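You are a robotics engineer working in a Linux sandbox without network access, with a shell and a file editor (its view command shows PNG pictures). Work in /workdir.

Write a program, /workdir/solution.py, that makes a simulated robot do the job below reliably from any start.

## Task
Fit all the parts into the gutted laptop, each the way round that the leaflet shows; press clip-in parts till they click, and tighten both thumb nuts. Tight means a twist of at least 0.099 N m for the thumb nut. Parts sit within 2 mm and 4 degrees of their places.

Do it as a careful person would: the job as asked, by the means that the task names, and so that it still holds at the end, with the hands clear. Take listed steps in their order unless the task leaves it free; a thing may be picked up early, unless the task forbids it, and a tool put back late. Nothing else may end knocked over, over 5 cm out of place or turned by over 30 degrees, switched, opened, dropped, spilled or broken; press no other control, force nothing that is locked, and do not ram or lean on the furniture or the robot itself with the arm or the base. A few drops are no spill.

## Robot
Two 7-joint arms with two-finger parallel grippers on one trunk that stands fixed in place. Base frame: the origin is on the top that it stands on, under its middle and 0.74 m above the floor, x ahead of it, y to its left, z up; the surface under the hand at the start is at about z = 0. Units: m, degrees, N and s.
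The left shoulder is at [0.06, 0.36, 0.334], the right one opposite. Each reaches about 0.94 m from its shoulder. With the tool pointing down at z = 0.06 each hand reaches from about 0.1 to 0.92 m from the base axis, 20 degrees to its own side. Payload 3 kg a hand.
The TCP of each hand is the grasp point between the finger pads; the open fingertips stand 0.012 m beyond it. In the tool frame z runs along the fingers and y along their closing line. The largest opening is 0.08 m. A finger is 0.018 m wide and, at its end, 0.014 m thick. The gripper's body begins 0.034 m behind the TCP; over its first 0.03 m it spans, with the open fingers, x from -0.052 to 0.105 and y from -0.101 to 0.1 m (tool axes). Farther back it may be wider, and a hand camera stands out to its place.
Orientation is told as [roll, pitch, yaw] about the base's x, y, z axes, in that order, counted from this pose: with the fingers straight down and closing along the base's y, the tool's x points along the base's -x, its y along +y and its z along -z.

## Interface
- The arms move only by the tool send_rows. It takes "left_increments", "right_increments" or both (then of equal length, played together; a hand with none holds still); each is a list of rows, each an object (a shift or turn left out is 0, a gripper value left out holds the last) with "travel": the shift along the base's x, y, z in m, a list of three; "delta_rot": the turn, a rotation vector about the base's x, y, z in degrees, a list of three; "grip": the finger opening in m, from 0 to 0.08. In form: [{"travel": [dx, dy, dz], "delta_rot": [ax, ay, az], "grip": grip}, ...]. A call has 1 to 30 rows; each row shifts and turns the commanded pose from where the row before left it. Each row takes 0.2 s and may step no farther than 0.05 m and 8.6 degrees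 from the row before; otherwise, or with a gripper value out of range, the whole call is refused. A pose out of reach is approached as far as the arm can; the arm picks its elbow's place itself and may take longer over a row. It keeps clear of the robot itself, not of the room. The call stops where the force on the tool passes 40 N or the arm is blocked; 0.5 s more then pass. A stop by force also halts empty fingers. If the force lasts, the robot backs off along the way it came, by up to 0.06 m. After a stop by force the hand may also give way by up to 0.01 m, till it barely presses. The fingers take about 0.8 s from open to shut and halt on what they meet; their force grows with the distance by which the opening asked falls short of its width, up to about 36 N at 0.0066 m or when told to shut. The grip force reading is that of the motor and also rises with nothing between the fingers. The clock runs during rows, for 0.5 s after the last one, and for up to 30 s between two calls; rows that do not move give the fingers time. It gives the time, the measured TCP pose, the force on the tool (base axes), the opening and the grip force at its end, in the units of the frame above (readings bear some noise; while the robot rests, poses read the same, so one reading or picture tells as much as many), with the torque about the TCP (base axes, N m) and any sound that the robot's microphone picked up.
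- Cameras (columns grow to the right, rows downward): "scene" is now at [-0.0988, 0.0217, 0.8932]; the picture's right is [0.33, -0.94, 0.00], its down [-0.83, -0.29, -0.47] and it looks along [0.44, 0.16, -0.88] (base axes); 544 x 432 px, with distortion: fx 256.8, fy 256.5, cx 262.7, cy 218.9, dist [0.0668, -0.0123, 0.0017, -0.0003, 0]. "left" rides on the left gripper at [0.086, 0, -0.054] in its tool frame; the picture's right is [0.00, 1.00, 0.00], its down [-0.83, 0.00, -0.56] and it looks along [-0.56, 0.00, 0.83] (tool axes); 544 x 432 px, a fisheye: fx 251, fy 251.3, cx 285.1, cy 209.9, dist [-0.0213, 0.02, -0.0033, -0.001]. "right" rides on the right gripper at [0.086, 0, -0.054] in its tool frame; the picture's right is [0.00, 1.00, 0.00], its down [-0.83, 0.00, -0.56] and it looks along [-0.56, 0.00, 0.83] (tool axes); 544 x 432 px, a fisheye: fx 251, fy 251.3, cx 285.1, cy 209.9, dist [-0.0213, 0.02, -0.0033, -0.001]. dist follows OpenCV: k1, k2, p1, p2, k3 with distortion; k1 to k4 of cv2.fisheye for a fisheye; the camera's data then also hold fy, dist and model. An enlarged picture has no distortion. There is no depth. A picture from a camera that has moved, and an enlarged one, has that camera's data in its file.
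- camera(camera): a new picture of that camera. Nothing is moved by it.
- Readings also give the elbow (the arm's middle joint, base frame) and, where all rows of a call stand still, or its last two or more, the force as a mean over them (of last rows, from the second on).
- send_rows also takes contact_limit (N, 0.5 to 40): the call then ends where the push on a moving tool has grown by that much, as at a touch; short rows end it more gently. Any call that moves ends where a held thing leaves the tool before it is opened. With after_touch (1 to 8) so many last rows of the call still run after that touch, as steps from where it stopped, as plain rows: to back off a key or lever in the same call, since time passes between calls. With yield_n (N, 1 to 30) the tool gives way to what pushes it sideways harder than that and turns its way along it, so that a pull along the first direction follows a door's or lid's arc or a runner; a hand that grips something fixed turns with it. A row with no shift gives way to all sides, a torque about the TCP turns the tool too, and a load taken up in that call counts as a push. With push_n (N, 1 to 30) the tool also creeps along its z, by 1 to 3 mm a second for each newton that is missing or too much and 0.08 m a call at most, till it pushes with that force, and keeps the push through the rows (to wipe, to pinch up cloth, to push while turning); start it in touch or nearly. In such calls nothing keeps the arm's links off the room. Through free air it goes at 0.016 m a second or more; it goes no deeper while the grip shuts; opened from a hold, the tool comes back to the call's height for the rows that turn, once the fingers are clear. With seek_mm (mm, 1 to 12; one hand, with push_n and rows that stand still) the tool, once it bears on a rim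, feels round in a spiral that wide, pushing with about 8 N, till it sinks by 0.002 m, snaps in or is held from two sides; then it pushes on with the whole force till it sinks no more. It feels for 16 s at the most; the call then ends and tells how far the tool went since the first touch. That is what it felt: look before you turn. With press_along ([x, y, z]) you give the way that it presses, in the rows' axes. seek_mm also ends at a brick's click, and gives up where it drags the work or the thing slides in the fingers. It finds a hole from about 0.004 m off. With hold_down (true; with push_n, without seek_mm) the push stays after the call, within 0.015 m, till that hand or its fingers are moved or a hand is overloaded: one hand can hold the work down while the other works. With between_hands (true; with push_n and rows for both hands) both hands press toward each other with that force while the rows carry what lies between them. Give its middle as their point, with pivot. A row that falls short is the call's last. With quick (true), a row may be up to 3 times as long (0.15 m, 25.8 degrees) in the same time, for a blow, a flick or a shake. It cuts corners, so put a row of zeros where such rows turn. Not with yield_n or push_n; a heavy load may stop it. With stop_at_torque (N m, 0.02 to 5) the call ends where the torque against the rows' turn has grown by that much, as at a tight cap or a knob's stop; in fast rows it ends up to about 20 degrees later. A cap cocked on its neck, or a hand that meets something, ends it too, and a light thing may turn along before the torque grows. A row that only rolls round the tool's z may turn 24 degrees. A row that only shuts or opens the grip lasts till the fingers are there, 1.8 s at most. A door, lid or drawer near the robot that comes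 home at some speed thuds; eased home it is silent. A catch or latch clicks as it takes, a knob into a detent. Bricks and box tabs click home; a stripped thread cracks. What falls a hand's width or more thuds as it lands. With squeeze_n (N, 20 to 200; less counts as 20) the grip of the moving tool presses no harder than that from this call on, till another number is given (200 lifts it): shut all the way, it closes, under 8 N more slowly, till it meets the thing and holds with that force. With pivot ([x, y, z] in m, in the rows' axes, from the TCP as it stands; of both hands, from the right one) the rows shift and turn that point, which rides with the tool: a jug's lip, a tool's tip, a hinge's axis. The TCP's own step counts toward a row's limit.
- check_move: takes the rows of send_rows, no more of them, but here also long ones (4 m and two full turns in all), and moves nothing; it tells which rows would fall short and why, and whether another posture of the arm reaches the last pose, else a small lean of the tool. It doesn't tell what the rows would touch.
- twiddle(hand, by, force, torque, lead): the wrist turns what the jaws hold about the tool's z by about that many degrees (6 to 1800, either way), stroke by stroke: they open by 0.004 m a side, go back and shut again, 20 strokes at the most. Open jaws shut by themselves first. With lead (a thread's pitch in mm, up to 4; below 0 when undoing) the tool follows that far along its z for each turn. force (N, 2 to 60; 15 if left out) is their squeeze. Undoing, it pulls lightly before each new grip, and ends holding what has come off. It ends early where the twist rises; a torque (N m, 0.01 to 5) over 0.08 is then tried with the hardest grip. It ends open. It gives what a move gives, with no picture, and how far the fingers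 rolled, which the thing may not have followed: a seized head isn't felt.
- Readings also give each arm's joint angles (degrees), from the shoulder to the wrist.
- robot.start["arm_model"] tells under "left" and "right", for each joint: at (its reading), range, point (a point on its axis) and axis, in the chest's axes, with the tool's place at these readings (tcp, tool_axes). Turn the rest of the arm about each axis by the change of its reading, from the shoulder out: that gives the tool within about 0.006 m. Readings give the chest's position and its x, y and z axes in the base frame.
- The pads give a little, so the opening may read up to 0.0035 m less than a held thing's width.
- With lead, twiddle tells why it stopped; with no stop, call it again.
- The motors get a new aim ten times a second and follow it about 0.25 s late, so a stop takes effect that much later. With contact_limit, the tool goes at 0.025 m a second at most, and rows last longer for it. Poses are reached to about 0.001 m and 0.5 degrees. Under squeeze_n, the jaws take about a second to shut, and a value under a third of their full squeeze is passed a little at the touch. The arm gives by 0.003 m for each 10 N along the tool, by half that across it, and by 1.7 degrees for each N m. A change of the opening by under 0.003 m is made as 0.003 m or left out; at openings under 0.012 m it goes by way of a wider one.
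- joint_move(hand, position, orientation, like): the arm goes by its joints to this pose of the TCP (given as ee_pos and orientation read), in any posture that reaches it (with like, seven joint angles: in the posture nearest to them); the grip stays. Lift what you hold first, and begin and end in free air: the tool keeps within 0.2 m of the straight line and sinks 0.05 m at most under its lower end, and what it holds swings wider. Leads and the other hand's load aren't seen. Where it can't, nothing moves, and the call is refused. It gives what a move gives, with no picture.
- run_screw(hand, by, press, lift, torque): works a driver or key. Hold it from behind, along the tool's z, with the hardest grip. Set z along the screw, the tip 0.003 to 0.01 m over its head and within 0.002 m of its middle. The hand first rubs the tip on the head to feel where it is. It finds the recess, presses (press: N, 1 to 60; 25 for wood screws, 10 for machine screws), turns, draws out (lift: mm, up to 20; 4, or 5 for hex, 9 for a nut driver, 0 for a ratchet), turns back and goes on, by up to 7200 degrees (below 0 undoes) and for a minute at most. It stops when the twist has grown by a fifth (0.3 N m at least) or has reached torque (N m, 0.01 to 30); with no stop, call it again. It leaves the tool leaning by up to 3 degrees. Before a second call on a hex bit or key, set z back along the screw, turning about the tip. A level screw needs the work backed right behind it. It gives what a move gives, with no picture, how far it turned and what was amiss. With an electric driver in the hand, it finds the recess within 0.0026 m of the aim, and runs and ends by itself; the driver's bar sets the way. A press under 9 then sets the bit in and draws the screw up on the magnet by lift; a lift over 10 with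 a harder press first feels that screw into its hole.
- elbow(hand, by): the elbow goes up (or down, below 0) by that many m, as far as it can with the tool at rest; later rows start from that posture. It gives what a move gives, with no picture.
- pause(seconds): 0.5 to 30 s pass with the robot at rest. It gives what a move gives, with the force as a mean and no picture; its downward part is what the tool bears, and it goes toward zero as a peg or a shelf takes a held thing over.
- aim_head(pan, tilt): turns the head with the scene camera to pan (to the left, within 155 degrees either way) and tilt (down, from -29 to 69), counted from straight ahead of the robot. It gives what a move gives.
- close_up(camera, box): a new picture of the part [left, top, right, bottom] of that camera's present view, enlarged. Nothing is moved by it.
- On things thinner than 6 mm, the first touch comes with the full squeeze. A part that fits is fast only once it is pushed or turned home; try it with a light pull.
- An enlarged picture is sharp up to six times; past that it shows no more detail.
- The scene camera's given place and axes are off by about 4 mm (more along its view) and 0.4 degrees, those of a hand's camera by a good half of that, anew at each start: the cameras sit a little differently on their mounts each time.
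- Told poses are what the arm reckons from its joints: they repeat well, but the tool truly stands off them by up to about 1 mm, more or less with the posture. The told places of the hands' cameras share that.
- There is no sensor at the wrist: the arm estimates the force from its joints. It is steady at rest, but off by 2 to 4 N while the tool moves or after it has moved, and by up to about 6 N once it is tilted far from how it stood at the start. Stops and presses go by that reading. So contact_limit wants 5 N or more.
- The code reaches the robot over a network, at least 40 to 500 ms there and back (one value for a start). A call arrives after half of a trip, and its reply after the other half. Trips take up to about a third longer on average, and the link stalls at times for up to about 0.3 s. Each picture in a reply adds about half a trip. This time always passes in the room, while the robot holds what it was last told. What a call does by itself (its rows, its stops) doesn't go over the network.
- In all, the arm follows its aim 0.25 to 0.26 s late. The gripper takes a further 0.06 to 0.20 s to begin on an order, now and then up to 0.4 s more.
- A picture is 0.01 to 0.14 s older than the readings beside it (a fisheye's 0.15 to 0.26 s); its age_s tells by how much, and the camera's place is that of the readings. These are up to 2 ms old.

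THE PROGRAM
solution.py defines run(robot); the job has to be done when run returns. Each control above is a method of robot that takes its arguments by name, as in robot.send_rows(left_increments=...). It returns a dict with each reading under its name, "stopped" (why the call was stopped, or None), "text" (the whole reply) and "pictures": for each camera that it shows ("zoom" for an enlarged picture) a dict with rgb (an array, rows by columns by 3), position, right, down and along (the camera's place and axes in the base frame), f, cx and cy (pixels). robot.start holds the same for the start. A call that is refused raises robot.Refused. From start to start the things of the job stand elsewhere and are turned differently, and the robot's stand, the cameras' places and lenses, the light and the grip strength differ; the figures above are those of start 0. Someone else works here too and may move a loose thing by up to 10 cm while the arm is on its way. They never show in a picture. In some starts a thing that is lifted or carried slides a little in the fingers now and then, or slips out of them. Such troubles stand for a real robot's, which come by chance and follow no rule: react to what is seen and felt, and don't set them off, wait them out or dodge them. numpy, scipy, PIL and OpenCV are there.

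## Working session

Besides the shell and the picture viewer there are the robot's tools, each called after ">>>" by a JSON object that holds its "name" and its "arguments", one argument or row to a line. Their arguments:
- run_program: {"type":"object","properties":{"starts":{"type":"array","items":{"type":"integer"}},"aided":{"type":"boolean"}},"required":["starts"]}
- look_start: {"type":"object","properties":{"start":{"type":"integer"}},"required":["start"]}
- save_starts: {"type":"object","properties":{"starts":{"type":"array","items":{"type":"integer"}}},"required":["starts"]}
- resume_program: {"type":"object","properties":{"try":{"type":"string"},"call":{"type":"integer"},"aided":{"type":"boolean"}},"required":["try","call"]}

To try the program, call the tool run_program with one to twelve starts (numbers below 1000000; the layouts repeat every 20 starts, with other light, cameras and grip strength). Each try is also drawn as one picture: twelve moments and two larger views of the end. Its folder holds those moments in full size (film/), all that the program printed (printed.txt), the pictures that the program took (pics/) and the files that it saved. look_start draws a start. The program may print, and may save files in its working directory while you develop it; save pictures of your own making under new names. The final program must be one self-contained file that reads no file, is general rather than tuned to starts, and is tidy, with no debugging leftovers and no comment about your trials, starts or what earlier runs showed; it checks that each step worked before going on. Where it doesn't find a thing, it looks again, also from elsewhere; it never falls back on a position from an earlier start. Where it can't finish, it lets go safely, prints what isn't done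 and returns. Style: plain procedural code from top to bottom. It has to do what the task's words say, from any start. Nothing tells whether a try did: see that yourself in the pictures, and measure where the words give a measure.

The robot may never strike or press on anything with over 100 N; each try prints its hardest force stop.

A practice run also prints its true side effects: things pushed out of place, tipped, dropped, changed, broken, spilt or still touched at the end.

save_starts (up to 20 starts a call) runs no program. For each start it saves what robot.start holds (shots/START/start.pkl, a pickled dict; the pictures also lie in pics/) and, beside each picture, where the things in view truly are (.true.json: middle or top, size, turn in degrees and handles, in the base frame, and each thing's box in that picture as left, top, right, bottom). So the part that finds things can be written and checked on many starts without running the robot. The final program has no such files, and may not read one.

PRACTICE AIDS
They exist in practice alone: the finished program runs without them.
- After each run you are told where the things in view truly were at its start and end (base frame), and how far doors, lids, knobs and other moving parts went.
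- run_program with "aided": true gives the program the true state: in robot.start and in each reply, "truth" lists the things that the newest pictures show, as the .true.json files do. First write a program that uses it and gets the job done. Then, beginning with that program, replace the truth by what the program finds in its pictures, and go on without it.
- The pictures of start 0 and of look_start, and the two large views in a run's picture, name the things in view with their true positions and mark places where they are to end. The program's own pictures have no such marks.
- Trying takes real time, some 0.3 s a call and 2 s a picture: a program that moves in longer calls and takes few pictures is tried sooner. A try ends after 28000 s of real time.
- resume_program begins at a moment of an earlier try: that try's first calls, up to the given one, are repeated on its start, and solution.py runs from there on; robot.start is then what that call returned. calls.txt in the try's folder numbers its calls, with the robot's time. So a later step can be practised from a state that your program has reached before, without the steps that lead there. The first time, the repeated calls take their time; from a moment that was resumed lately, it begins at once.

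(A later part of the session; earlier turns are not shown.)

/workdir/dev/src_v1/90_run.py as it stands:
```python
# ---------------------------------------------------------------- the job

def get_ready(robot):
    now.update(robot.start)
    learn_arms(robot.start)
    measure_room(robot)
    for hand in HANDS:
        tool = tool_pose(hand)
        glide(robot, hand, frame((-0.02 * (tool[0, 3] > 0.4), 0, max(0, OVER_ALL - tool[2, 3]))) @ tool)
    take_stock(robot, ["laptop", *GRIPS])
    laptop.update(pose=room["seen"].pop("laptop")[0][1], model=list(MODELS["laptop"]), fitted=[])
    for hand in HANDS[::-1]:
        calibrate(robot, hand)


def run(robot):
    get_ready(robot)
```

```bash
cd /workdir && cat src/90_run.py
```

```text
# ---------------------------------------------------------------- the job

TRIES = 7


def look_round(robot):
    """Measure the room, lift the hands over everything, and find the laptop and the parts."""
    measure_room(robot)
    for hand in HANDS:
        tool = tool_pose(hand)
        glide(robot, hand, frame((-0.02 * (tool[0, 3] > 0.4), 0, max(0, OVER_ALL - tool[2, 3]))) @ tool)
    take_stock(robot, ["laptop", *GRIPS], 90 * ("laptop" in seen))
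    if not seen["laptop"]:
        raise Trouble("the laptop is not in sight")
    laptop["pose"] = seen["laptop"][0][1]
    seen["cooling fan"] += [(0, levelled(pose, 0)) for _, pose in seen["main board"][:1]]
    add_to_laptop([])


def take(robot, kind, seat):
    """Find the part and pick it up in a grip that suits its seat, moving it out of a corner first if need be."""
    for bother in (6, 10, 15, 25):
        part, view = locate(robot, kind)
        options, rough = seatings(kind, seat, laptop["pose"]), for_either_hand(rough_grips(kind))
        least, among = options[0][0], in_laptop(part[:3, 3], 0.03)
        cost, hand, pose, hold = best_plan(kind, variants(kind, part), narrowed(kind, options) if among else options, view)
        _, fetcher, _, loose = best_plan(kind, [part], narrowed(kind, rough) if among else rough, view, cost - least - bother)
        place = clear_place(robot, fetcher, kind, loose, options) if fetcher else None
        if place is not None:
            pick(robot, fetcher, kind, part, loose)
            lay_down(robot, fetcher, place @ loose["tool"])
        elif hand:
            pick(robot, hand, kind, pose, hold)
            return hand
        else:
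            draw_out(robot, kind, part)
    raise Trouble(f"the {kind} cannot be brought within a good grip")


def bring(robot, kind, seat):
    """Take a part and leave it in its seat; a nut is screwed down at once."""
    options = seatings(kind, seat, laptop["pose"])
    if not options or options[0][0] > 5 and not step["failed"]:
        slide_laptop(robot, seats()[len(laptop["fitted"]):][:4])
    if not seatings(kind, seat, laptop["pose"]):
        raise Trouble(f"no hand reaches the place of the {kind}")
    hand = take(robot, kind, seat)
    step.update(heard=len(sounds), pressed=0, tight=False, over=0)
    if kind == "thumb nut":
        left = set_in(robot, hand, raised(seat, 3 * MM), 4 * MM) + 3 * MM
        step["hand"] = hand
        step["tight"] = screw_down(robot, hand, left)
    else:
        left = set_in(robot, hand, seat, arms[hand]["load"]["early"] + (4.5 * MM if kind in CLIP_IN else 1.5 * MM))
        step.update(hand=hand, over=min(left, 2 * MM) * (kind in CLIP_IN))
        let_go(robot, hand, 1.2 * MM if kind in HEMMED_IN else 3 * MM)


def fit_part(robot, kind, seat):
    """Bring a part to its seat unless it lies there already, see that it lies right, and make it fast."""
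    if not step["hand"]:
        bring(robot, kind, seat)
    place = inspect(robot, step["hand"], kind, seat, step["over"])
    if place is None and (snapped(step["heard"]) and kind in CLIP_IN or step["tight"]):
        place = seat
    if place is None or step["pressed"] > 2:
        step["hand"], laptop["lost"] = None, True
        seen[kind].insert(0, (1, laptop["pose"] @ seat))
        raise Trouble(f"the {kind} does not lie right in its place")
    if kind == "thumb nut":
        step["tight"] = step["tight"] and place[2, 3] < seat[2, 3] + 1.5 * MM or tighten_again(robot, seat, place)
        home = step["tight"]
    else:
        step["pressed"] += 1
        home = kind == "heat sink" and place[2, 3] < seat[2, 3] + 1.5 * MM or press(robot, kind, levelled(place, seat[2, 3]))
    if not home:
        raise Trouble(f"the {kind} does not go home")
    laptop["fitted"].append((kind, levelled(place, seat[2, 3])))
    add_to_laptop(moved(MODELS[kind], laptop["fitted"][-1][1]))


def recover(robot):
    """Put back what is still held, note where a part that slipped out has fallen, and lift the hands."""
    for hand in HANDS:
        load = arms[hand]["load"]
        if holding(hand):
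            lay_down(robot, hand, load["home"])
        elif load:
            fallen, arms[hand]["load"] = tool_pose(hand) @ load["pose"], None
            if load["exact"] and norm((fallen - laptop["pose"] @ step["seat"])[:3, 3]) < 0.025:
                step["hand"] = hand
            else:
                seen[load["kind"]].insert(0, (1, levelled(fallen, 0)))
        rise(robot, hand)
    if laptop["lost"]:
        find_laptop(robot)


def persist(robot, tries, action, *arguments):
    """Try an action till it works, putting things in order before each try; tell whether it worked."""
    for _ in range(tries):
        try:
            recover(robot)
            action(robot, *arguments)
            return True
        except (Trouble, robot.Refused, ValueError, cv2.error) as trouble:
            print(f"Trouble: {trouble}.")
    return False


def seats():
    return [(kind, frame(np.array(foot) * MM)) for kind, *foot in STEPS]


def get_ready(robot):
    now.update(robot.start)
    learn_arms(robot.start)
    return persist(robot, 2, look_round) and sum(persist(robot, 3, calibrate, hand) for hand in HANDS[::-1]) > 0


def do_step(robot, kind, seat):
    step.update(seat=seat, failed=[], hand=None, heard=len(sounds), pressed=0, tight=False, over=0)
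    return persist(robot, TRIES, fit_part, kind, seat)


def run(robot):
    if get_ready(robot):
        for kind, seat in seats():
            if not do_step(robot, kind, seat):
                break
    for hand in HANDS:
        if not persist(robot, 2, park, hand) and arms[hand]["load"]:
            lower(robot, hand, at_height(tool_pose(hand), TIP))
            let_go(robot, hand, 4 * MM)
    for kind, _ in seats()[len(laptop["fitted"]):]:
        print(f"Not done: the {kind}.")
```

```bash
cd /workdir && cat src/60_locating.py && cat dev/wrap.py && cat dev/ed.py && cat st.sh && cat fl.sh
```

```text
# ---------------------------------------------------------------- where the things are

laptop = {"fitted": [], "lost": False, "slid": np.zeros(3)}     # also its pose, and its relief seen from above
seen = {}       # for each kind of part, where loose ones seem to be, the surest first: (score, pose)
DRIFT = doubt(0.25, 0.2, 0.05, 0.08)        # what a move of the arm adds to the doubt about a thing's pose


def moved(model, pose, sharp=True):
    return [dict(shape, rim=shape["rim"] @ pose[:2, :2].T + pose[:2, 3], low=shape["low"] + pose[2, 3],
                 high=shape["high"] + pose[2, 3], sharp=shape["sharp"] and sharp) for shape in model]


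def corners(model):
    return np.vstack([np.c_[shape["rim"], np.full(len(shape["rim"]), shape[level])]
                      for shape in model for level in ("low", "high")])


def levelled(pose, level):
    return flat(pose[0, 3], pose[1, 3], level, heading(pose))


def tilt(pose):
    return np.degrees(np.arccos(min(1, abs(pose[2, 2]))))


def within(kind, pose, point, margin=0.0):
    rim = MODELS[kind][0]["rim"]
    return (np.abs(carry(inv(pose), point)[..., :2]) < rim.max(0) + margin).all(-1)


def in_laptop(point, margin=0.0):
    return "pose" in laptop and within("laptop", laptop["pose"], point, margin)


def add_to_laptop(shapes):
    """Let the laptop's model grow by what has been fitted."""
    MODELS["laptop"] = MODELS["laptop"] + shapes
    laptop["relief"] = np.maximum(paint(MODELS["laptop"], lambda p: p[..., :2] / MM + 200, (400, 400))[1], 0)


def ground_at(points):
    """The height of the table, or of the laptop and its fitted parts, under each point."""
    return sample(laptop["relief"], carry(inv(laptop["pose"]), points)[:, :2] / MM + 200, cv2.INTER_NEAREST)[:, 0]


def could_lie(kind, pose):
    """Whether a loose part can be here: on the table, and not in the place of a fitted twin."""
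    twins = [laptop["pose"] @ place for name, place in laptop["fitted"] if name == kind]
    return pose[0, 3] > room["front"] - 0.02 and room_gap(pose[None, :3, 3])[0] > 0 \
        and all(apart(pose, twin) > 0.015 for twin in twins)


def with_backdrop(view):
    """Note with the view how the laptop alone would look in it."""
    if "backdrop" not in view:
        view["backdrop"] = paint(MODELS["laptop"], lambda p: project(view, carry(laptop["pose"], p)),
                                 view["hidden"].shape)[0]
        view["expected"] = dict(view, rgb=view["backdrop"] / arms[view["hand"]]["gain"], maps={})
    return view


def outline_fit(kind, pose, view, aslant):
    """Fit a thing roughly, lying level or perhaps on something: (share of its edges found, pose)."""
    reach = max(3 * MM, radius(MODELS[kind]) / 20)
    level, _, share = fit(MODELS[kind], pose, doubt(4, 5, 4 if kind == "main board" else 0.5, 6), view, reach)
    tried = [(share, level)]
    if aslant and share < 0.7:
        for x, y in ((0, 0), (12, 0), (-12, 0), (0, 12), (0, -12)):
            tilted, _, share = fit(MODELS[kind], pose @ frame(axes=turn(x, y)), doubt(4, 5, 8, 6), view, reach)
            tried.append((share - 0.05, tilted))
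    return max(tried, key=lambda t: t[0])


def sightings(kind, views, near, reach):
    """Where the views show a loose thing of this kind, on the table or in the laptop, surest first: (score, pose)."""
    level = max(near[2, 3], 0) if near is not None else TRAY if kind in CARDS else 5 * MM * (kind == "main board")
    found = []
    for view, inside in itertools.product(views, (False, True)):
        start = flat(*(view["point"] if near is None else near[:3, 3])[:2], TRAY if inside else level, -90)
        if not inside or in_laptop(start[:3, 3], reach):
            for score, pose in search(kind, view, start, reach, 40 if kind == "laptop" else 180)[:12]:
                if could_lie(kind, pose) and in_laptop(pose[:3, 3]) == inside:
                    usual = search(kind, with_backdrop(view)["expected"], pose, 4 * MM, 5) if inside else []
                    found.append((score - (usual[0][0] if usual else 0), pose, view))
    checked = []
    for rank, (score, pose, view) in enumerate(sorted(found, key=lambda f: -f[0])[:12]):
        share, pose = outline_fit(kind, pose, view, rank < 3 and "pose" in laptop)
        checked.append((score * share, pose))
    distinct = []
    for score, pose in sorted(checked, key=lambda f: -f[0]):
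        if score > 0.15 and all(apart(pose, better) > 0.015 for _, better in distinct):
            distinct.append((score, pose))
    return distinct


def find_leaflet():
    """Find the leaflet's foot: a strip of light paper, as long as the sheet is wide, with bare table before it."""
    found, bright = [], [np.float32(view["rgb"] @ arms[view["hand"]]["gain"] > 3 * 135) for view in room["views"]]
    for yaw in range(-110, -69):
        axes = flat(room["back"] - 0.26, (room["left"] + room["right"]) / 2, 0, yaw)
        ground = carry(axes, np.dstack(np.meshgrid(np.arange(-1, 1, 0.003), np.arange(-0.2, 0.2, 0.003), 0)))
        table, paper, count = 0, 0, 0.01
        for view, light in zip(room["views"], bright):
            pixels = project(view, ground)
            shown = sample(1 - view["hidden"], pixels, cv2.INTER_NEAREST) * (ground[..., 0] < room["back"] - 0.05)
            table = np.maximum(table, shown * sample(likeness(view, TABLE), pixels / 2))
            paper, count = paper + shown * sample(light, pixels), count + shown
        strip = int(LEAFLET / 0.003), 3
        score = cv2.blur(table, strip)[:-3] * cv2.blur(paper / count * (1 - table), strip)[3:]
        row, column = np.unravel_index(score.argmax(), score.shape)
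        found.append((score.max(), flat(*ground[row + 2, column], yaw)))
    score, foot = max(found, key=lambda f: f[0])
    if score < 0.15:
        raise Trouble("the leaflet is not in sight")
    room["leaflet"] = foot


def take_stock(robot, kinds, turned=0):
    """Survey the table and note where the things of these kinds seem to be."""
    survey(robot, turned)
    if "leaflet" not in room:
        find_leaflet()
    larger = []
    for kind in sorted(kinds, key=lambda k: -radius(MODELS[k])):
        found = [(score * (0.4 if any(within(*thing, pose[:3, 3]) for thing in larger) else 1), pose)
                 for score, pose in sightings(kind, room["views"], None, 0.25)]
        seen[kind] = sorted(found, key=lambda f: -f[0])[:4]
        larger += [(kind, pose) for _, pose in seen[kind][:1] if kind != "laptop"]


def settle(kind, pose, view):
    """Fit a loose thing closely; where it seems to lie flat on the table or on the tray, use that knowledge."""
    model, eye = MODELS[kind], view["pose"][:3, 3]
    pose, spread, share = fit(model, pose, doubt(3, 4, 3, 4), view, 2.5 * MM)
    tried, top = [(share - 0.2, (pose, spread, share))], carry(pose, (0, 0, model[0]["high"]))
    levels = [] if in_laptop(pose[:3, 3]) else [0, TRAY] if kind in CARDS else [0]
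    for level in np.add(levels, arms[view["hand"]]["level"]):
        x, y, _ = eye + (top - eye) * (eye[2] - level - model[0]["high"]) / (eye[2] - top[2])
        found = fit(model, flat(x, y, level, heading(pose)), doubt(1.5, 0.35, 0.15, 2), view, 1.2 * MM)
        tried.append((found[2] - 0.02 * abs(pose[2, 3] - level) / (MM + 2 * np.sqrt(spread[2, 2])), found))
    return max(tried, key=lambda t: t[0])[1]


def look_over(robot, point, height, reach, turned=0):
    """A view of a point from above, by the handier arm that can get there; None if neither can."""
    for hand in sorted(HANDS, key=lambda h: strain(h, point)):
        try:
            overlook(robot, hand, point, height, turned)
            return picture_of(robot, hand, point, reach)
        except Trouble as trouble:
            print(f"Looking with the other hand: {trouble}.")
    return None


def strain(hand, point):
    return abs(norm(arms[hand]["points"][0, :2] - point[:2]) - 0.46) + 0.08 * arms[hand]["parked"]


def locate(robot, kind):
    """Find a loose part from close by: where it was last seen, and failing that anywhere on the table."""
    doubtful = []
    for turned, least in ((None, 0.28), (90, 0.17), (-90, 0.17)):
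        if turned is not None:
            print(f"Looking all over the table for the {kind}.")
            take_stock(robot, [kind], turned)
            seen[kind] = sorted(seen[kind] + doubtful, key=lambda f: -f[0])[:4]
        while seen[kind]:
            near = seen[kind].pop(0)[1]
            for aside, height in ((0, 0.2), (100, 0.16)):
                view = look_over(robot, near[:3, 3], height, 0.16, aside)
                found = sightings(kind, [with_backdrop(view)], near, 0.13) if view else []
                good = [pose for score, pose in found if score > max(least, 0.7 * found[0][0])]
                if good:
                    pose = min(good, key=lambda p: apart(p, near))
                    seen[kind] = [(1, pose)] + [(s, p) for s, p in seen[kind] if apart(p, pose) > 0.015]
                    return settle(kind, pose, view)[0], view
                doubtful += found[:1]
    raise Trouble(f"the {kind} is nowhere to be seen")


def find_laptop(robot):
    """Find the laptop anew, by its rim and by whatever is fitted in it; give the view of it."""
    for turned in (0, 90, -90):
        view = look_over(robot, laptop["pose"][:3, 3], OVER_ALL, 0.3, turned)
        found = search("laptop", view, levelled(laptop["pose"], 0), 0.13, 40)[:3] + [(0, laptop["pose"])] if view else []
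        for _, pose in found:
            pose = fit(MODELS["laptop"], pose, doubt(8, 3, 0.3, 3), view, 9 * MM)[0]
            pose, _, share = fit(MODELS["laptop"], pose, doubt(3, 2, 0.3, 1), view, 2.5 * MM)
            if share > 0.5:
                laptop["pose"] = pose
                measure_laptop(look_over(robot, pose[:3, 3], 0.15, 0.15, turned) or view, doubt(2.5, 1, 0.2, 0.6))
                return view
    raise Trouble("the laptop is not to be found")


def measure_laptop(view, spread, covered=()):
    """Correct the laptop's pose by a view in which it should be near where it was; give the covariance."""
    reach = 2 * np.sqrt(spread[0, 0]) + 0.6 * MM
    pose, unsure, share = fit(MODELS["laptop"] + list(covered), laptop["pose"], spread, view, reach)
    laptop["lost"] = share < 0.27
    if laptop["lost"]:
        raise Trouble("the laptop is not where it was")
    laptop["pose"] = pose
    return unsure


def calibrate(robot, hand):
    """View the laptop from several sides, feel its floor, and work out how the camera truly sits on the hand."""
    spots = carry(laptop["pose"], np.array([(85, -70, 0), (85, 35, 0), (-15, 35, 0), (-44, -70, 0)]) * MM)
    spot = min(spots, key=lambda point: strain(hand, point) + (not has_way(hand, upright(*point[:2], 0.03, 0))) / 10)
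    plain, place, views = bearing_of(hand, spot), laptop["pose"], []
    for aside, height, ahead in ((0, 0.25, 0.05), (30, 0.15, 0.06), (80, 0.09, -0.02), (150, 0.12, -0.04),
                                 (-40, 0.12, -0.05), (-160, 0.12, -0.04), (-80, 0.09, -0.02), (0, 0.075, 0)):
        pose = upright(*carry(flat(*spot[:2], height, plain + aside), (-ahead, 0, 0)), plain + aside)
        if has_way(hand, pose):
            go(robot, hand, [pose])
            views.append(picture_of(robot, hand, spot, 0.16))
    above = go(robot, hand, [upright(*spot[:2], CRUISE, plain + aside) for aside in (0, 45, -45, 90, -90)])
    grip(robot, hand, 0)
    floor = raised(above, 10 * MM + TIP - CRUISE)
    glide(robot, hand, raised(floor, 0.022))
    level = lower(robot, hand, raised(floor, -4 * MM), steer=False) - 4 * MM
    glide(robot, hand, above)
    grip(robot, hand, 0.08)
    views.append(picture_of(robot, hand, spot, 0.16))
    place, mount, laptop["lost"] = levelled(place, level), np.eye(4), True
    if abs(level) > 3 * MM:
        raise Trouble(f"the {hand} hand does not feel the laptop's floor")
    for spread, reach in ((doubt(6, 4, 0.4, 1), 9 * MM), (doubt(2, 2, 0.4, 0.5), 2.5 * MM), (doubt(2, 2, 0.4, 0.5), MM)):
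        measured = []
        for view in views:
            view["pose"] = view["told"] @ mount
            pose, unsure, share = fit(MODELS["laptop"], place, spread, view, reach)
            if share > 0.3:
                measured.append((view["told"], inv(view["pose"]) @ pose, inv(np.linalg.cholesky(unsure + DRIFT))))

        def misses(x):
            truly = place @ flat(x[6], x[7], 0, x[8] / DEGREE)
            return np.concatenate([x[:6] / (5 * MM, 5 * MM, 5 * MM, 0.006, 0.006, 0.006)] + [
                scale @ difference(inv(told @ nudge(x[:6]) @ relative) @ truly) for told, relative, scale in measured])

        x = least_squares(misses, np.zeros(9), loss="soft_l1", x_scale=MM).x
        place, mount = place @ flat(x[6], x[7], 0, x[8] / DEGREE), nudge(x[:6])
    if len(measured) < max(3, len(views) - 2) or share < 0.3:
        raise Trouble(f"the {hand} camera does not see the laptop where it was")
    arms[hand].update(mount=mount, level=level, true=True)
    laptop.update(pose=place, lost=False)
import sys,time,pickle,traceback
sys.path.insert(0,'/workdir/dev')
import numpy as np, cv2
import main as m
np.set_printoptions(suppress=True,linewidth=200,legacy='1.25')
LOG=open('log.txt','w',buffering=1); T0=time.time(); N=dict(pic=0,call=0)
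def log(*a): print('%4d %5.0f'%(N['call'],time.time()-T0),*a,file=LOG)
def ps(p):
    e=m.Rotation.from_matrix(p[:3,:3]).as_euler('xyz',degrees=True); return '(%.2f %.2f %.2f | %.2f %.2f %.2f)'%(*(p[:3,3]*1e3),*e)
class Proxy:
    def __init__(s,r): s._r=r; s.start=r.start; s.Refused=r.Refused
    def __getattr__(s,name):
        f=getattr(s._r,name)
        def call(**k):
            N['call']+=1
            try: r=f(**k)
            except s.Refused as e: log(name,'REFUSED',e); N['call']-=1; raise
            if name in('camera','close_up','aim_head','check_move'): return r
            h=k.get('hand') or ('left' if 'left_increments' in k else 'right')
            opt={a:b for a,b in k.items() if 'increments' not in a and a not in('hand','position','orientation','like')}
            dq=np.abs(np.array(k['like'])-r[h+'_joint angles']).max().round() if 'like' in k else ''
            extra=[l for l in r['text'].split('\n') if not l.startswith(('left_','right_','time_s','chest','head pan','stopped in')) and 'joints allow' not in l]
            rows=k.get(h+'_increments')
            if rows: dq=np.round(np.sum([x.get('travel',[0,0,0]) for x in rows],0)*1e3,1).tolist(),np.round(np.sum([x.get('delta_rot',[0,0,0]) for x in rows],0),1).tolist()
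            log(name[:4],h[0],opt or '',dq,'t',r['time_s'],'(%.1f %.1f %.1f)'%tuple(np.array(r[h+'_ee_pos'])*1e3),r[h+'_orientation'],'F',r[h+'_contact_force'],'gap',r[h+'_finger_gap'],'gf',r[h+'_gripper_force'],'STOP %s'%r['stopped'] if r['stopped'] else '',' / '.join(extra)[:400])
            return r
        return call
def pack(v):
    d={k:x for k,x in v.items() if k not in('rgb','hidden','maps')}
    d['jpg']=cv2.imencode('.jpg',np.clip(v['rgb'][...,::-1]*0.85,0,255).astype(np.uint8),[1,96,cv2.IMWRITE_JPEG_SAMPLING_FACTOR,cv2.IMWRITE_JPEG_SAMPLING_FACTOR_444])[1]; d['hid']=cv2.imencode('.png',v['hidden'])[1]; return d
_pic=m.picture_of
def pic(robot,hand,point,reach):
    v=_pic(robot,hand,point,reach); v['n']=N['pic']; N['pic']+=1; v['hand']=hand; v['tool']=m.tool_pose(hand)
    pickle.dump(pack(v),open('v_%03d.pkl'%v['n'],'wb')); log('picture',v['n'],hand,np.round(point,3),reach); return v
m.picture_of=pic
def save(tag):
    room={k:v for k,v in m.room.items() if k!='views'}; room['seen']=m.seen; room['step']=m.step
    pickle.dump((room,m.arms,{k:v for k,v in m.now.items() if k!='pictures'},dict(m.laptop,model=m.MODELS['laptop']),N['call']),open('ck_%s.pkl'%tag,'wb')); log('CHECKPOINT',tag,'call',N['call'])
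def load(path,robot):
    from state import restore
    N['call']=restore(path); m.now.update(robot.start)
    for h in m.HANDS: m.arms[h]['parked']=m.arms[h]['parked'] and abs(m.posture(h)-m.REST).max()<20
def trace(name,show):
    f=getattr(m,name)
    def g(*a,**k):
        t=time.time()
        try: r=f(*a,**k)
        except m.Trouble as e: log('<'+name,'TROUBLE',e); raise
        log('<'+name,'%.1fs'%(time.time()-t),show(a,r)); return r
    setattr(m,name,g)
def trace2(name,show):
    f=getattr(m,name)
    def g(*a,**k):
        t=time.time(); r=f(*a,**k)
        if sys._getframe(1).f_code.co_name!='clear_place': log('<'+name,'%.1fs'%(time.time()-t),show(a,r))
        return r
    setattr(m,name,g)
def sd(c): 
    s=np.sqrt(np.diag(c)); return '±(%.2f %.2f %.2f | %.2f %.2f %.2f)'%(*(s[:3]*1e3),*np.degrees(s[3:]))
_fit=m.fit
def fit(model,guess,spread,view,reach):
    r=_fit(model,guess,spread,view,reach)
    if sys._getframe(1).f_code.co_name not in('outline_fit','calibrate'):
        log('   fit',sys._getframe(1).f_code.co_name,'v',view.get('n'),ps(r[0]),'d',ps(m.inv(guess)@r[0]),sd(r[1]),'share %.2f'%r[2])
    return r
m.fit=fit
trace('locate',lambda a,r:(a[1],ps(r[0])))
trace('calibrate',lambda a,r:(a[1],ps(m.arms[a[1]]['mount']),ps(m.laptop['pose'])))
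trace2('best_plan',lambda a,r:(round(r[0],1),r[1],round(m.heading(r[2])),ps(r[3]['tool']),r[3].get('exact'),round(r[3]['opening']*1e3)) if r[1] else None)
trace('clear_place',lambda a,r:r is not None and ps(r))
trace('pick',lambda a,r:ps(m.arms[a[1]]['load']['pose']@a[4]['tool']))
trace('set_in',lambda a,r:round(r*1e3,1))
trace('press',lambda a,r:r)
trace('push',lambda a,r:round(r*1e3,1))
trace('come_down',lambda a,r:(r[0],ps(r[1])))
trace('draw_out',lambda a,r:'')
trace('slide_laptop',lambda a,r:np.round(m.laptop['slid'],3))
trace('find_laptop',lambda a,r:ps(m.laptop['pose']))
trace('tighten_again',lambda a,r:r)
trace('lay_down',lambda a,r:'')
trace('screw_down',lambda a,r:r)
trace('find_leaflet',lambda a,r:ps(m.room['leaflet']))
trace('inspect',lambda a,r:r is not None and ps(m.inv(a[3])@r))
trace('fit_part',lambda a,r:a[1])
_pick=m.pick
def pick(*a):
    _pick(*a); save('picked%d'%len(m.laptop['fitted']))
m.pick=pick
def steps(robot,a=None,b=19,go_on=True):
    a=len(m.laptop['fitted']) if a is None else a
    for n,(kind,seat) in list(enumerate(m.seats()))[a:b]:
        log('STEP',n,kind)
        ok=m.do_step(robot,kind,seat)
        if not ok:
            log('FAILED',n,kind); print('FAILED',n,kind)
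            if not go_on or n==0: break
            try: m.recover(robot)
            except m.Trouble as e: print(e)
            m.laptop['fitted'].append(('none',np.eye(4)))
        save('done%d'%n)
    for h in m.HANDS: m.persist(robot,2,m.park,h)
def whole(robot,b=19):
    robot=Proxy(robot); ok=m.get_ready(robot); save('ready')
    if ok: steps(robot,0,b)
    return robot
SAID=[]
def _print(*a):
    t=' '.join(map(str,a)); log('SAY',t); SAID.append((len(m.laptop['fitted']),t))
m.print=_print
def report():
    import collections
    c=collections.Counter((n,t.replace('Trouble: ','').replace('the ','')[:60]) for n,t in SAID)
    print('; '.join('%d %s%s'%(n,t,' x%d'%k if k>1 else '') for (n,t),k in list(c.items())[:12]))
_whole=whole
def whole(robot,b=19):
    try: _whole(robot,b)
    finally: report()
def sub(path, old, new, count=1):
    path='/workdir/src/'+path; s=open(path).read(); assert s.count(old)>=1, (path, old); open(path,'w').write(s.replace(old,new,count))
def between(path, start, end, new):
    path='/workdir/src/'+path; s=open(path).read(); a=s.index(start); b=s.index(end,a) if end else len(s); open(path,'w').write(s[:a]+new+s[b:])
A,P,F,L,H,R,M,B='30_arms.py','40_pictures.py','50_finding.py','60_locating.py','70_handling.py','90_run.py','20_models.py','10_base.py'
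# st.sh run_start step [pattern]: the log of one step
d=/workdir/runs/$1; awk -v s="$2" '$3=="STEP"{on=($4==s)} on' $d/log.txt | grep -E "${3:- <|heard|STOP|REFUSED|STEP|FAILED|picture}" | sed 's/np.float64//g; s/-0\.0\b/0/g; s/\b0\.0\b/0/g; s/(\[0, 0, 0\], \[0, 0, 0\])//; s/, \[0, 0, 0\])/)/; s/ t [0-9.]* / /; s/  */ /g; s/^ *\([0-9]*\) [0-9]* /\1 /; s/ [0-9.]*s / /' | sed "s/stops so far.*//" | cut -c1-${W:-200}
f () 
{ 
    sed 's/-0\.0\b/0/g; s/\b0\.0\b/0/g; s/(\[0, 0, 0\], \[0, 0, 0\])//; s/, \[0, 0, 0\])/)/; s/ t [0-9.]* / /; s/  */ /g; s/^ *\([0-9]*\) [0-9]* /\1 /; s/stops so far.*//' | cut -c1-${W:-190}
}
```

```bash
cd /workdir && cat src/20_models.py; cat dev/study2.py; cat study.sh
```

```text
# ---------------------------------------------------------------- what the things look like

TABLE, PINK, FLOOR, HOLE = (70, 115, 115), (220, 150, 165), (94, 101, 104), (45, 50, 50)
DARK, GREY, SILVER, STEEL, WHITE = (58, 63, 63), (118, 127, 130), (160, 171, 174), (195, 208, 208), (212, 226, 224)
GREEN, BLUE, RED = (62, 118, 88), (62, 90, 128), (145, 72, 66)
YELLOW, GOLD, COPPER, BEIGE = (228, 200, 88), (195, 178, 90), (177, 114, 70), (215, 214, 180)


def prism(rim, low, high, colour, sharp=True):
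    """The rim runs anticlockwise. Only sharp prisms have edges to measure by; the others just hide things."""
    return {"rim": np.array(rim, float) * MM, "low": low * MM, "high": high * MM, "colour": colour, "sharp": sharp,
            "shade": 0.55}


def smooth(shape):
    """A shape with rounded rims, of which only the outline shows."""
    return dict(shape, shade=1.0)


def block(x, y, wide, deep, low, high, colour, corner=0.0, sharp=True):
    rim = []
    for k, (sx, sy) in enumerate(((1, 1), (-1, 1), (-1, -1), (1, -1))):
        for a in np.radians(90 * k + np.linspace(0, 90, 4 if corner else 1)):
            rim.append((x + sx * (wide / 2 - corner) + corner * np.cos(a),
                        y + sy * (deep / 2 - corner) + corner * np.sin(a)))
    return prism(rim, low, high, colour, sharp)


def patch(left, right, front, back, level, colour):
    return block((left + right) / 2, (front + back) / 2, right - left, back - front, level, level, colour)


def disc(x, y, wide, low, high, colour, deep=None, sharp=True):
    a = np.linspace(0, 2 * np.pi, 20, endpoint=False)
    return prism(np.c_[x + wide / 2 * np.cos(a), y + (deep or wide) / 2 * np.sin(a)], low, high, colour, sharp)


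def pipe_side(offset):
    a = np.radians(np.linspace(0, 90, 7))
    first = np.c_[-31 - (15 + offset) * np.sin(a), 15 - (15 + offset) * np.cos(a)]
    second = np.c_[-61 + (15 - offset) * np.cos(a), 31 + (15 - offset) * np.sin(a)]
    return np.vstack([(14, -offset), first, second, (-116, 46 - offset)])


BOARD_POSTS = ((-66, -14), (-66, 82), (130, -14), (130, 82), (32, 34))
PINS = [(-66, 82, 18.5), (130, -14, 18.5), (-140, -6, 16.8), (-112, -6, 16.8), (-146, 31, 16.5), (-100, 77, 16.5),
        *((x, y, 16.5) for x in (-148, 148) for y in (-51, -89))]
BOSSES = [(x, y) for x in (-162, 0, 162) for y in (-106, 106)]
WALLS = ((0, -113.7, 328, 2.5), (-168.7, -65, 2.5, 88), (-168.7, 60, 2.5, 98), (168.7, -24, 2.5, 170),
         (168.7, 97, 2.5, 24), (0, 113.7, 55, 2.5), (-125, 113.7, 78, 2.5), (125, 113.7, 78, 2.5))
CARD_SOCKETS = ((38, 26, 65.5), (38, -24, 65.5), (89, 28, 19.9))
CHIPS = ((-96.5, 23.5, 7.4), (-96.5, 11.5, 7.4), (-96.5, -0.5, 7.4), (-28.9, 34.9, 14.7), (-13.5, 36.4, 9.6),
         (-38, -16, 8.5), (23.5, 0.4, 7.5), (53.8, 0.4, 7.7), (84, 0, 8.75))
MODELS = {
    "laptop": [
        block(0, 0, 339.5, 229.5, 0, 10, FLOOR, sharp=False),
        *(disc(x, y, 8.1, 13, 13, GOLD) for x, y in BOARD_POSTS),
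        *(disc(x, -6, 7.3, 11.9, 11.9, GOLD) for x in (-140, -112)),
        *(disc(x, y, 3.6, 10, top - 2, FLOOR, sharp=False) for x, y, top in PINS),
        *(disc(x, y, 1.9, top, top, WHITE) for x, y, top in PINS),
        *(disc(x, y, 6, 10, 16.2, DARK, sharp=False) for x, y in BOSSES),
        *(disc(x, y, 3.2, 16.3, 16.3, GOLD) for x, y in BOSSES),
        *(block(x, 105, 40, 12, 10, 16.8, STEEL, sharp=False) for x in (-57, 57)),
        *(block(x, 105, 36.6, 8.5, 18, 18, WHITE) for x in (-57, 57)),
        *(block(*wall, 10, 17.6, FLOOR, sharp=False) for wall in WALLS),
        *(block(*wall, 17.7, 17.7, STEEL) for wall in WALLS)],
    "main board": [
        block(0, 0, 208.15, 108.15, 0, 1.6, BLUE, 2), block(-19, 0, 21.7, 29.7, 1.6, 10.6, STEEL, 0.7),
        disc(-98, 48, 4.5, 1.61, 1.61, HOLE), disc(98, -48, 4.5, 1.61, 1.61, HOLE),
        block(-68, 16, 34, 34, 1.6, 4.9, BEIGE),
        *(disc(-68, y, 9.3, 1.6, 7.55, GOLD) for y in (46, -14)),
        *(disc(-68, y, 5, 7.55, 14.5, STEEL, sharp=False) for y in (46, -14)),
        *(disc(-68, y, 3, 17, 17, WHITE) for y in (46, -14)),
        *(block(x, y, wide, 23.6, 1.6, 4.9, DARK) for x, y, wide in CARD_SOCKETS),
        *(block(x, y - 10.7, wide, 2.2, 4.95, 4.95, GOLD) for x, y, wide in CARD_SOCKETS),
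        block(-56, -40, 77.5, 15.9, 1.6, 4.9, DARK), block(-93.65, -40, 2.2, 15.9, 4.95, 4.95, GOLD),
        disc(89, -22, 16, 1.6, 4.9, DARK), disc(89, -22, 8.1, 4.95, 4.95, GOLD),
        block(27, 50.5, 34.2, 5.2, 1.6, 2.9, WHITE),
        *(block(x, -50.6, 14.2, 5.2, 1.6, 2.9, WHITE) for x in (11, 37, 67)),
        *(block(x, y, wide, wide, 1.8, 1.8, DARK) for x, y, wide in CHIPS)],
    "processor": [
        block(0, 0, 37.7, 37.7, 0, 1.6, GREEN), block(0, 0, 18.1, 11.9, 1.6, 2.5, GREY),
        prism([(-18.1, -18.1), (-10, -18.1), (-18.1, -10)], 1.65, 1.65, YELLOW)],
    "solid state stick": [
        block(0, 0, 80.3, 22.1, 0, 1.65, DARK), block(9.1, 0, 47.6, 17.5, 1.65, 3.45, DARK, sharp=False),
        patch(-14, 32.2, -8.06, 8.06, 3.5, WHITE), patch(-40.1, -36, -10.2, 10.2, 1.66, GOLD)],
    "wifi card": [
        block(0, 0, 22.15, 30.2, 0, 1.68, RED, 1), block(0, 0, 18, 18, 1.68, 3.45, GREY, sharp=False),
        block(0, 0, 17.1, 17.1, 3.5, 3.5, WHITE), *(disc(x, 12, 2.7, 2.9, 2.9, GOLD) for x in (-5, 5)),
        patch(-9.06, -3.75, -14.9, -11.35, 1.69, GOLD), patch(-1.35, 9.5, -14.9, -11.35, 1.69, GOLD)],
    "ram module": [
        block(0, 0, 67.9, 30.2, 0, 1.64, GREEN, 1),
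        *(block(16.07 * k, 2, 12.1, 18.1, 1.64, 3.27, DARK) for k in (-1.5, -0.5, 0.5, 1.5)),
        patch(-32.3, -10.2, -14.9, -11.35, 1.65, GOLD), patch(-6.8, 31.7, -14.9, -11.35, 1.65, GOLD)],
    "coin cell": [disc(0, 0, 20.1, 0, 2.85, STEEL)],
    "cooling fan": [
        block(0, 0, 56.2, 56.2, 0, 9.85, DARK, 3), block(0, 0, 55.8, 55.8, 9.9, 9.9, STEEL, 3),
        disc(0, 0, 38.1, 9.91, 9.91, DARK), disc(0, 0, 15.1, 9.92, 9.92, STEEL),
        prism([(0, 27.2), (-6.75, 20.1), (6.75, 20.1)], 9.92, 9.92, RED),
        *(disc(s, s, 4.5, 9.91, 9.91, HOLE) for s in (-23, 23))],
    "port board": [
        block(0, 0, 62.25, 28.15, 0, 1.56, GREEN, 2), block(-23.5, 0, 16.5, 14.5, 1.56, 9.3, STEEL),
        block(10.55, 0, 8.9, 18, 1.56, 7.8, WHITE), *(disc(x, 0, 4.4, 1.57, 1.57, HOLE) for x in (-3, 25))],
    "heat sink": [
        block(0, 0, 30, 76, 10.7, 13.7, GREY, 4), *(disc(0, y, 5.9, 13.71, 13.71, HOLE) for y in (-30, 30)),
        block(-86.8, 46.2, 57.8, 16.2, 0, 13.3, COPPER),
        prism(np.vstack([pipe_side(-5), pipe_side(5)[::-1]]), 13.8, 15.5, COPPER)],
    "thumb nut": [
        disc(0, 0, 15, 9, 9, GOLD), disc(0, 0, 16.2, 0, 8.3, HOLE, sharp=False), disc(0, 0, 5.9, 9.01, 9.01, HOLE)],
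    "hinge cover": [smooth(block(0, 0, 43.8, 15.65, 0, 10.2, GREY, 0.6))],
    "charging jack": [
        smooth(block(0, 0, 17.9, 13.8, 0.7, 10.7, YELLOW, 1)), patch(-8.06, -1.94, -7.17, 7.17, 11.3, STEEL)],
    "hard disk": [
        block(0, 0, 78.1, 53.6, 0, 8.3, SILVER), patch(-21.75, 34.25, -21, 21, 8.9, WHITE),
        patch(-39, -32.7, -18, 18, 8.9, DARK)],
    "battery": [
        block(0, 0, 160, 55.6, 0, 8.4, DARK), patch(-64.3, 14.2, -22.1, -9, 8.9, WHITE),
        patch(54.1, 72.8, 19.9, 28.2, 8.9, WHITE)],
    "speaker": [
        block(0, 0, 24.1, 50.2, 0, 9, DARK, 3.5), disc(0, 0, 16.15, 9.5, 9.5, STEEL, 25.7),
        *(disc(0, y, 8.45, 9.55, 9.55, BLUE) for y in (-19, 19)),
        *(disc(0, y, 4.3, 9.56, 9.56, HOLE) for y in (-19, 19))],
}
ALIKE_AFTER = {"coin cell": 30, "thumb nut": 30, "hinge cover": 180, "speaker": 180}
TRAY, LEAFLET = 14 * MM, 0.423        # the height of the cards on their tray, the width of the leaflet
PITCH, TIGHT = 0.8 * MM, 0.125        # the studs' thread, and the twist to tighten to (N m)
SLIDE = 0.04                          # how far the laptop may be slid from where it stands
CARDS = ("processor", "solid state stick", "wifi card", "ram module", "coin cell")
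ROUND = ("coin cell", "thumb nut")
CLIP_IN = CARDS + ("hinge cover", "charging jack", "hard disk", "battery")
HEMMED_IN = ("hinge cover", "hard disk", "battery")     # these leave the fingers little room to open

# The leaflet's steps: each part and where its foot belongs in the laptop.
STEPS = (("main board", 32, 34, 13),
         ("processor", -36, 50, 17.9), ("solid state stick", -24, -6, 17.9), ("wifi card", 121, 62, 17.9),
         ("ram module", 70, 60, 17.9), ("ram module", 70, 10, 17.9), ("coin cell", 121, 12, 17.9),
         ("cooling fan", -123, 54, 10), ("port board", -137, -6, 11.9),
         ("heat sink", -36, 50, 10), ("thumb nut", -36, 80, 23.5), ("thumb nut", -36, 20, 23.5),
         ("hinge cover", -57, 105, 10), ("hinge cover", 57, 105, 10), ("charging jack", 158, 72, 10),
         ("hard disk", 85, -70, 10), ("battery", -44, -70, 10), ("speaker", -148, -70, 10), ("speaker", 148, -70, 10))

# Grips that leave the fingers room in the laptop, the best first: where on the part (x, y), the closing line,
# the width there, the fingertips' height over the part's foot, and how far over its seat the part is let go.
GRIPS = {"main board": [(-19, 0, "y", 29.7, 7.6, 0)],
         "processor": [(0, 0, "x", 37.7, -1.2, 0)],
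         "solid state stick": [(5, 0, "y", 22.1, -1.2, 0)],
         "wifi card": [(0, 0, "x", 22.15, -1.0, 1.2)],
         "ram module": [(x, 0, "y", 30.2, -1.2, 0) for x in (0, 20, -20)],
         "coin cell": [(0, 0, "y", 20.1, 0.3, 2.4)],
         "cooling fan": [(0, 0, "y", 56.2, 4.5, 0), (0, 0, "x", 56.2, 5.5, 0)],
         "port board": [(10.5, 0, "y", 18, 2.5, 0)],
         "heat sink": [(-46, 23, "x", 10, 12, 0)],
         "thumb nut": [(0, 0, "x", 16.2, 4.2, 0)],
         "hinge cover": [(0, 6.5, "x", 43.8, 5.7, 3)],
         "charging jack": [(-2, 0, "y", 13.8, 4.5, 0)],
         "hard disk": [(0, 0, "y", 53.6, 3, 0)],
         "battery": [(x, 0, "y", 55.6, 3, 0) for x in (0, 22, -25, -50, 62)],
         "speaker": [(0, 0, "y", 50.2, 3, 0), (0, 0, "x", 24.1, 4.5, 4.5)]}
# The blocks by which a part can be fetched out of a corner: where (x, y), their size, and the fingertips' height.
HANDLES = {"main board": [(-19, 0, 21.7, 29.7, 4)],
           "processor": [(0, 0, 37.7, 37.7, -1.2)],
           "solid state stick": [(0, 0, 80.3, 22.1, -1.2)],
           "wifi card": [(0, 0, 22.15, 30.2, -1.2)],
           "ram module": [(0, 0, 67.9, 30.2, -1.2)],
           "coin cell": [(0, 0, 20.1, 20.1, 0.3)],
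           "cooling fan": [(0, 0, 56.2, 56.2, 1.5)],
           "port board": [(10.5, 0, 8.9, 18, 2.5), (-23.5, 0, 16.5, 14.5, 2.5)],
           "heat sink": [(-46, 23, 10, 16, 10), (0, 0, 30, 76, 8)],
           "thumb nut": [(0, 0, 16.2, 16.2, 1.5)],
           "hinge cover": [(0, 0, 43.8, 15.65, 1.5)],
           "charging jack": [(0, 0, 17.9, 13.8, 1.5)],
           "hard disk": [(0, 0, 78.1, 53.6, 1.5)],
           "battery": [(0, 0, 160, 55.6, 1.5)],
           "speaker": [(0, 0, 24.1, 50.2, 1.5)]}
# How high each part is where the fingers take it.
SIDES = {"main board": 10.6, "port board": 7.8, "heat sink": 15.5}
# The flat top on which a thing is pressed or drawn along: where (x, y), how high, and how far from there it extends.
TOPS = {"main board": (-19, 0, 10.6, 5, 8), "processor": (0, 0, 2.5, 5, 3),
        "solid state stick": (0, 0, 3.5, 10, 4), "wifi card": (0, 0, 3.5, 5, 5), "ram module": (0, 0, 3.27, 22, 5),
        "coin cell": (0, 0, 2.85, 5, 5), "cooling fan": (0, 0, 9.9, 18, 18), "port board": (10.5, 0, 7.8, 2, 5),
        "heat sink": (0, 0, 15.5, 8, 2), "thumb nut": (0, 0, 9, 3, 3), "hinge cover": (0, 0, 10.2, 14, 3),
        "charging jack": (0, 0, 11.3, 4, 3), "hard disk": (0, 0, 8.9, 22, 15), "battery": (0, 0, 8.4, 45, 15),
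        "speaker": (0, 0, 9.5, 5, 15)}
from study import *
def show(g): return '%.0f %.0f lean %.0f yaw %.0f open %.0f'%(*g['tool'][:2,3]*1e3,np.degrees(np.arcsin(g['tool'][2,0])),heading(g['tool']),g['opening']*1e3)
def routed(h,tool,hover):
    return any(route(h,m.REST,q,arms[other(h)]["resting"]) for q in postures(h,hover,then=tool))
    return any(route(h,q) for q in postures(h,hover,then=tool))
for k in eval(sys.argv[1]):
    seen=layout(k); P=parts_of(k,seen)
    for n,(kind,*_) in enumerate(STEPS):
        if n and STEPS[n-1][0]==kind: part=P[kind][1:2]
        else: part=P[kind][:1]
        if not part: print(k,kind,'NOT SEEN'); continue
        part=part[0]; t=time.time()
        S=seatings(kind,seat_of(n),laptop["pose"])
        if not S: print(k,kind,'NO SEATING'); continue
        c,h,p,g=best_plan(kind,variants(kind,part),S); txt=''
        if np.isfinite(c):
            tool=p@g['tool']; st=laptop['pose']@seat_of(n)@g['tool']
            if not routed(h,tool,backed(tool,CRUISE)): txt+=' NO ROUTE to pick'
            if not routed(h,st,at_height(st,CRUISE)): txt+=' NO ROUTE to seat'
        if c>S[0][0]+6 or txt or S[0][0]>6:
            txt='%d %s (%.3f %.3f %.0f) seat %.1f direct %.1f %s'%(k,kind,part[0,3],part[1,3],heading(part),S[0][0],c,h)+txt
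            if c>S[0][0]+6:
                R=sorted(((g['cost'],h,g) for g in rough_grips(kind) for h in HANDS),key=lambda o:o[0])
                c,h,p,g=best_plan(kind,[part],R)
                if np.isfinite(c): tool=p@g['tool']; txt+=' | fetch %.1f %s gap %.1f %s %s'%(c,h,hand_gap(tool,g['opening'])*1e3,show(g),'' if routed(h,tool,backed(tool,CRUISE)) else 'NO ROUTE')
                else: txt+=' | NO FETCH'
            print(txt,'%.0fs'%(time.time()-t),flush=True)
export OMP_NUM_THREADS=1 OPENBLAS_NUM_THREADS=1; cd /workdir/dev; (python ${1:-study2.py} 'range(0,20,2)' > /tmp/s0.txt &  python ${1:-study2.py} 'range(1,20,2)' > /tmp/s1.txt; wait); cat /tmp/s0.txt /tmp/s1.txt | sort -n -s -k1,1 | cut -c1-170 | sed 's/direct inf None//'
```

```bash
cd /workdir/dev && cat study.py | head -60; cat t_r1.py | head -50
```

```text
from off import *
def layout(k):
    r,a,n=pickle.load(open(rundir(f'01[678]_start{k}')+'/state.pkl','rb')); room.clear(); room.update(r); now.update(n)
    for h in HANDS: arms[h]=dict(a[h],load=None,parked=False,level=0,true=True,gain=np.ones(3,np.float32)); arms[h]['resting']=balls(h,m.REST); now[h+'_joint angles']=m.REST
    leaf,seen=pickle.load(open(f'/workdir/dev/seen{k}.pkl','rb')); room['leaflet']=leaf; step['failed']=[]
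    laptop['pose']=levelled(seen['laptop'][0][1],0)
    MODELS['laptop']=list(BARE); add_to_laptop([])
    return seen
def parts_of(k,seen):
    out={}; T=truth(k)
    for kind in GRIPS:
        ps_=[p for n,p in T if n==kind]
        for sc,p in seen[kind]:
            if len(ps_)<COUNT.get(kind,1) and sc>0.3 and all(apart(p,q)>0.02 for q in ps_): ps_.append(levelled(p,TRAY if kind in CARDS else 0))
        out[kind]=ps_
    return out
if __name__=='__main__':
  if len(sys.argv)>1: m.REST=np.array(eval(sys.argv[1]),float)
  for k in range(20):
    seen=layout(k); L=laptop['pose']; s=''
    if k==0: print(ps(chain('left',m.REST)[2]), np.round(balls('left',m.REST)[5:,:3].min(0),2),np.round(balls('left',m.REST)[5:,:3].max(0),2))
    for n,(kind,*_) in enumerate(STEPS):
        S=seatings(kind,seat_of(n),laptop["pose"]); out=''
        for h in HANDS:
            c=min([c for c,hh,g in S if hh==h]+[np.inf])
            out+=h[0].upper() if c<2 else h[0] if np.isfinite(c) else '-'
        s+=' '+out
    print('%2d'%k,'(%.2f %.2f %3.0f)'%(L[0,3],L[1,3],heading(L)),'walls %.2f %.2f %.2f'%(room['right'],room['left'],room['back']),s)
from off import *
def parts(hand,q):
    own=balls(hand,q); x,y,z=own[6:,:3].T; r=own[6:,3]
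    G={'pole':np.hypot(x,y)-0.024-r,'polefoot':outside(np.hypot(x,y)-0.056,z-0.042)-r,'head':outside(np.hypot(x,y)-0.12,0.82-z)-r,'bar':outside(np.abs(x+0.026)-0.098,np.abs(y)-0.029,np.abs(z-0.096)-0.013)-r,'bench':outside(x-room['front']+0.14,z-0.25)-r}
    s=' '.join('%s %.0f(%d)'%(k,g.min()*1e3,g.argmin()+6) for k,g in G.items() if g.min()<0.04)
    B={'foot':between(own[12:],own[:3])-0.02,'sh':between(own[12:],own[3:6])-0.012,'other':between(own[6:],arms[other(hand)]['resting'])-0.02}
    return s+' '+' '.join('%s %.0f'%(k,g*1e3) for k,g in B.items() if g<0.04)
def trace(hand,q0,pose):
    for q in postures(hand,pose):
        way=route(hand,q0,q,arms[other(hand)]['resting'])
        if way:
            last=q0
            for w in way:
                for s in (0.5,1):
                    j=last+s*(w-last); print('  ',s,np.round(j).astype(int),np.round(chain(hand,j)[2][:3,3]*1e3).astype(int),parts(hand,j))
                last=w
            return
if __name__=='__main__':
  for run,hand,part,hold,frm in (('050_start10/ck_done12','left',P(13.21,-92.29,-.5,0,0,-139.79),P(4.73,0,17.05,180,-38,180),upright(.3928,.3267,.36,-5.8)),
    ('050_start13/ck_done13','right',P(-33.22,77.49,0,0,0,153.75),P(3.34,-3.34,17.05,180,-38,135),upright(.3926,-.2769,.36,14)),
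    ('050_start15/ck_done9','right',P(8.45,174.95,-1,0,0,-90.2),P(0,-4.73,17.05,180,-38,90),upright(.3934,-.305,.36,9))):
    ck(run); print(run,room['front']); tool=part@hold; hover=backed(tool,0.08); q0=next(postures(hand,frm))
    trace(hand,q0,at_height(hover@frame((-0.06,0,0)),0.08))
    for p in (backed(tool,0.07),tool):
        for q in list(postures(hand,p))[:1]: print('   goal',np.round(q).astype(int),np.round(p[:3,3]*1e3),parts(hand,q))
print(arms['left']['range'].tolist())
```

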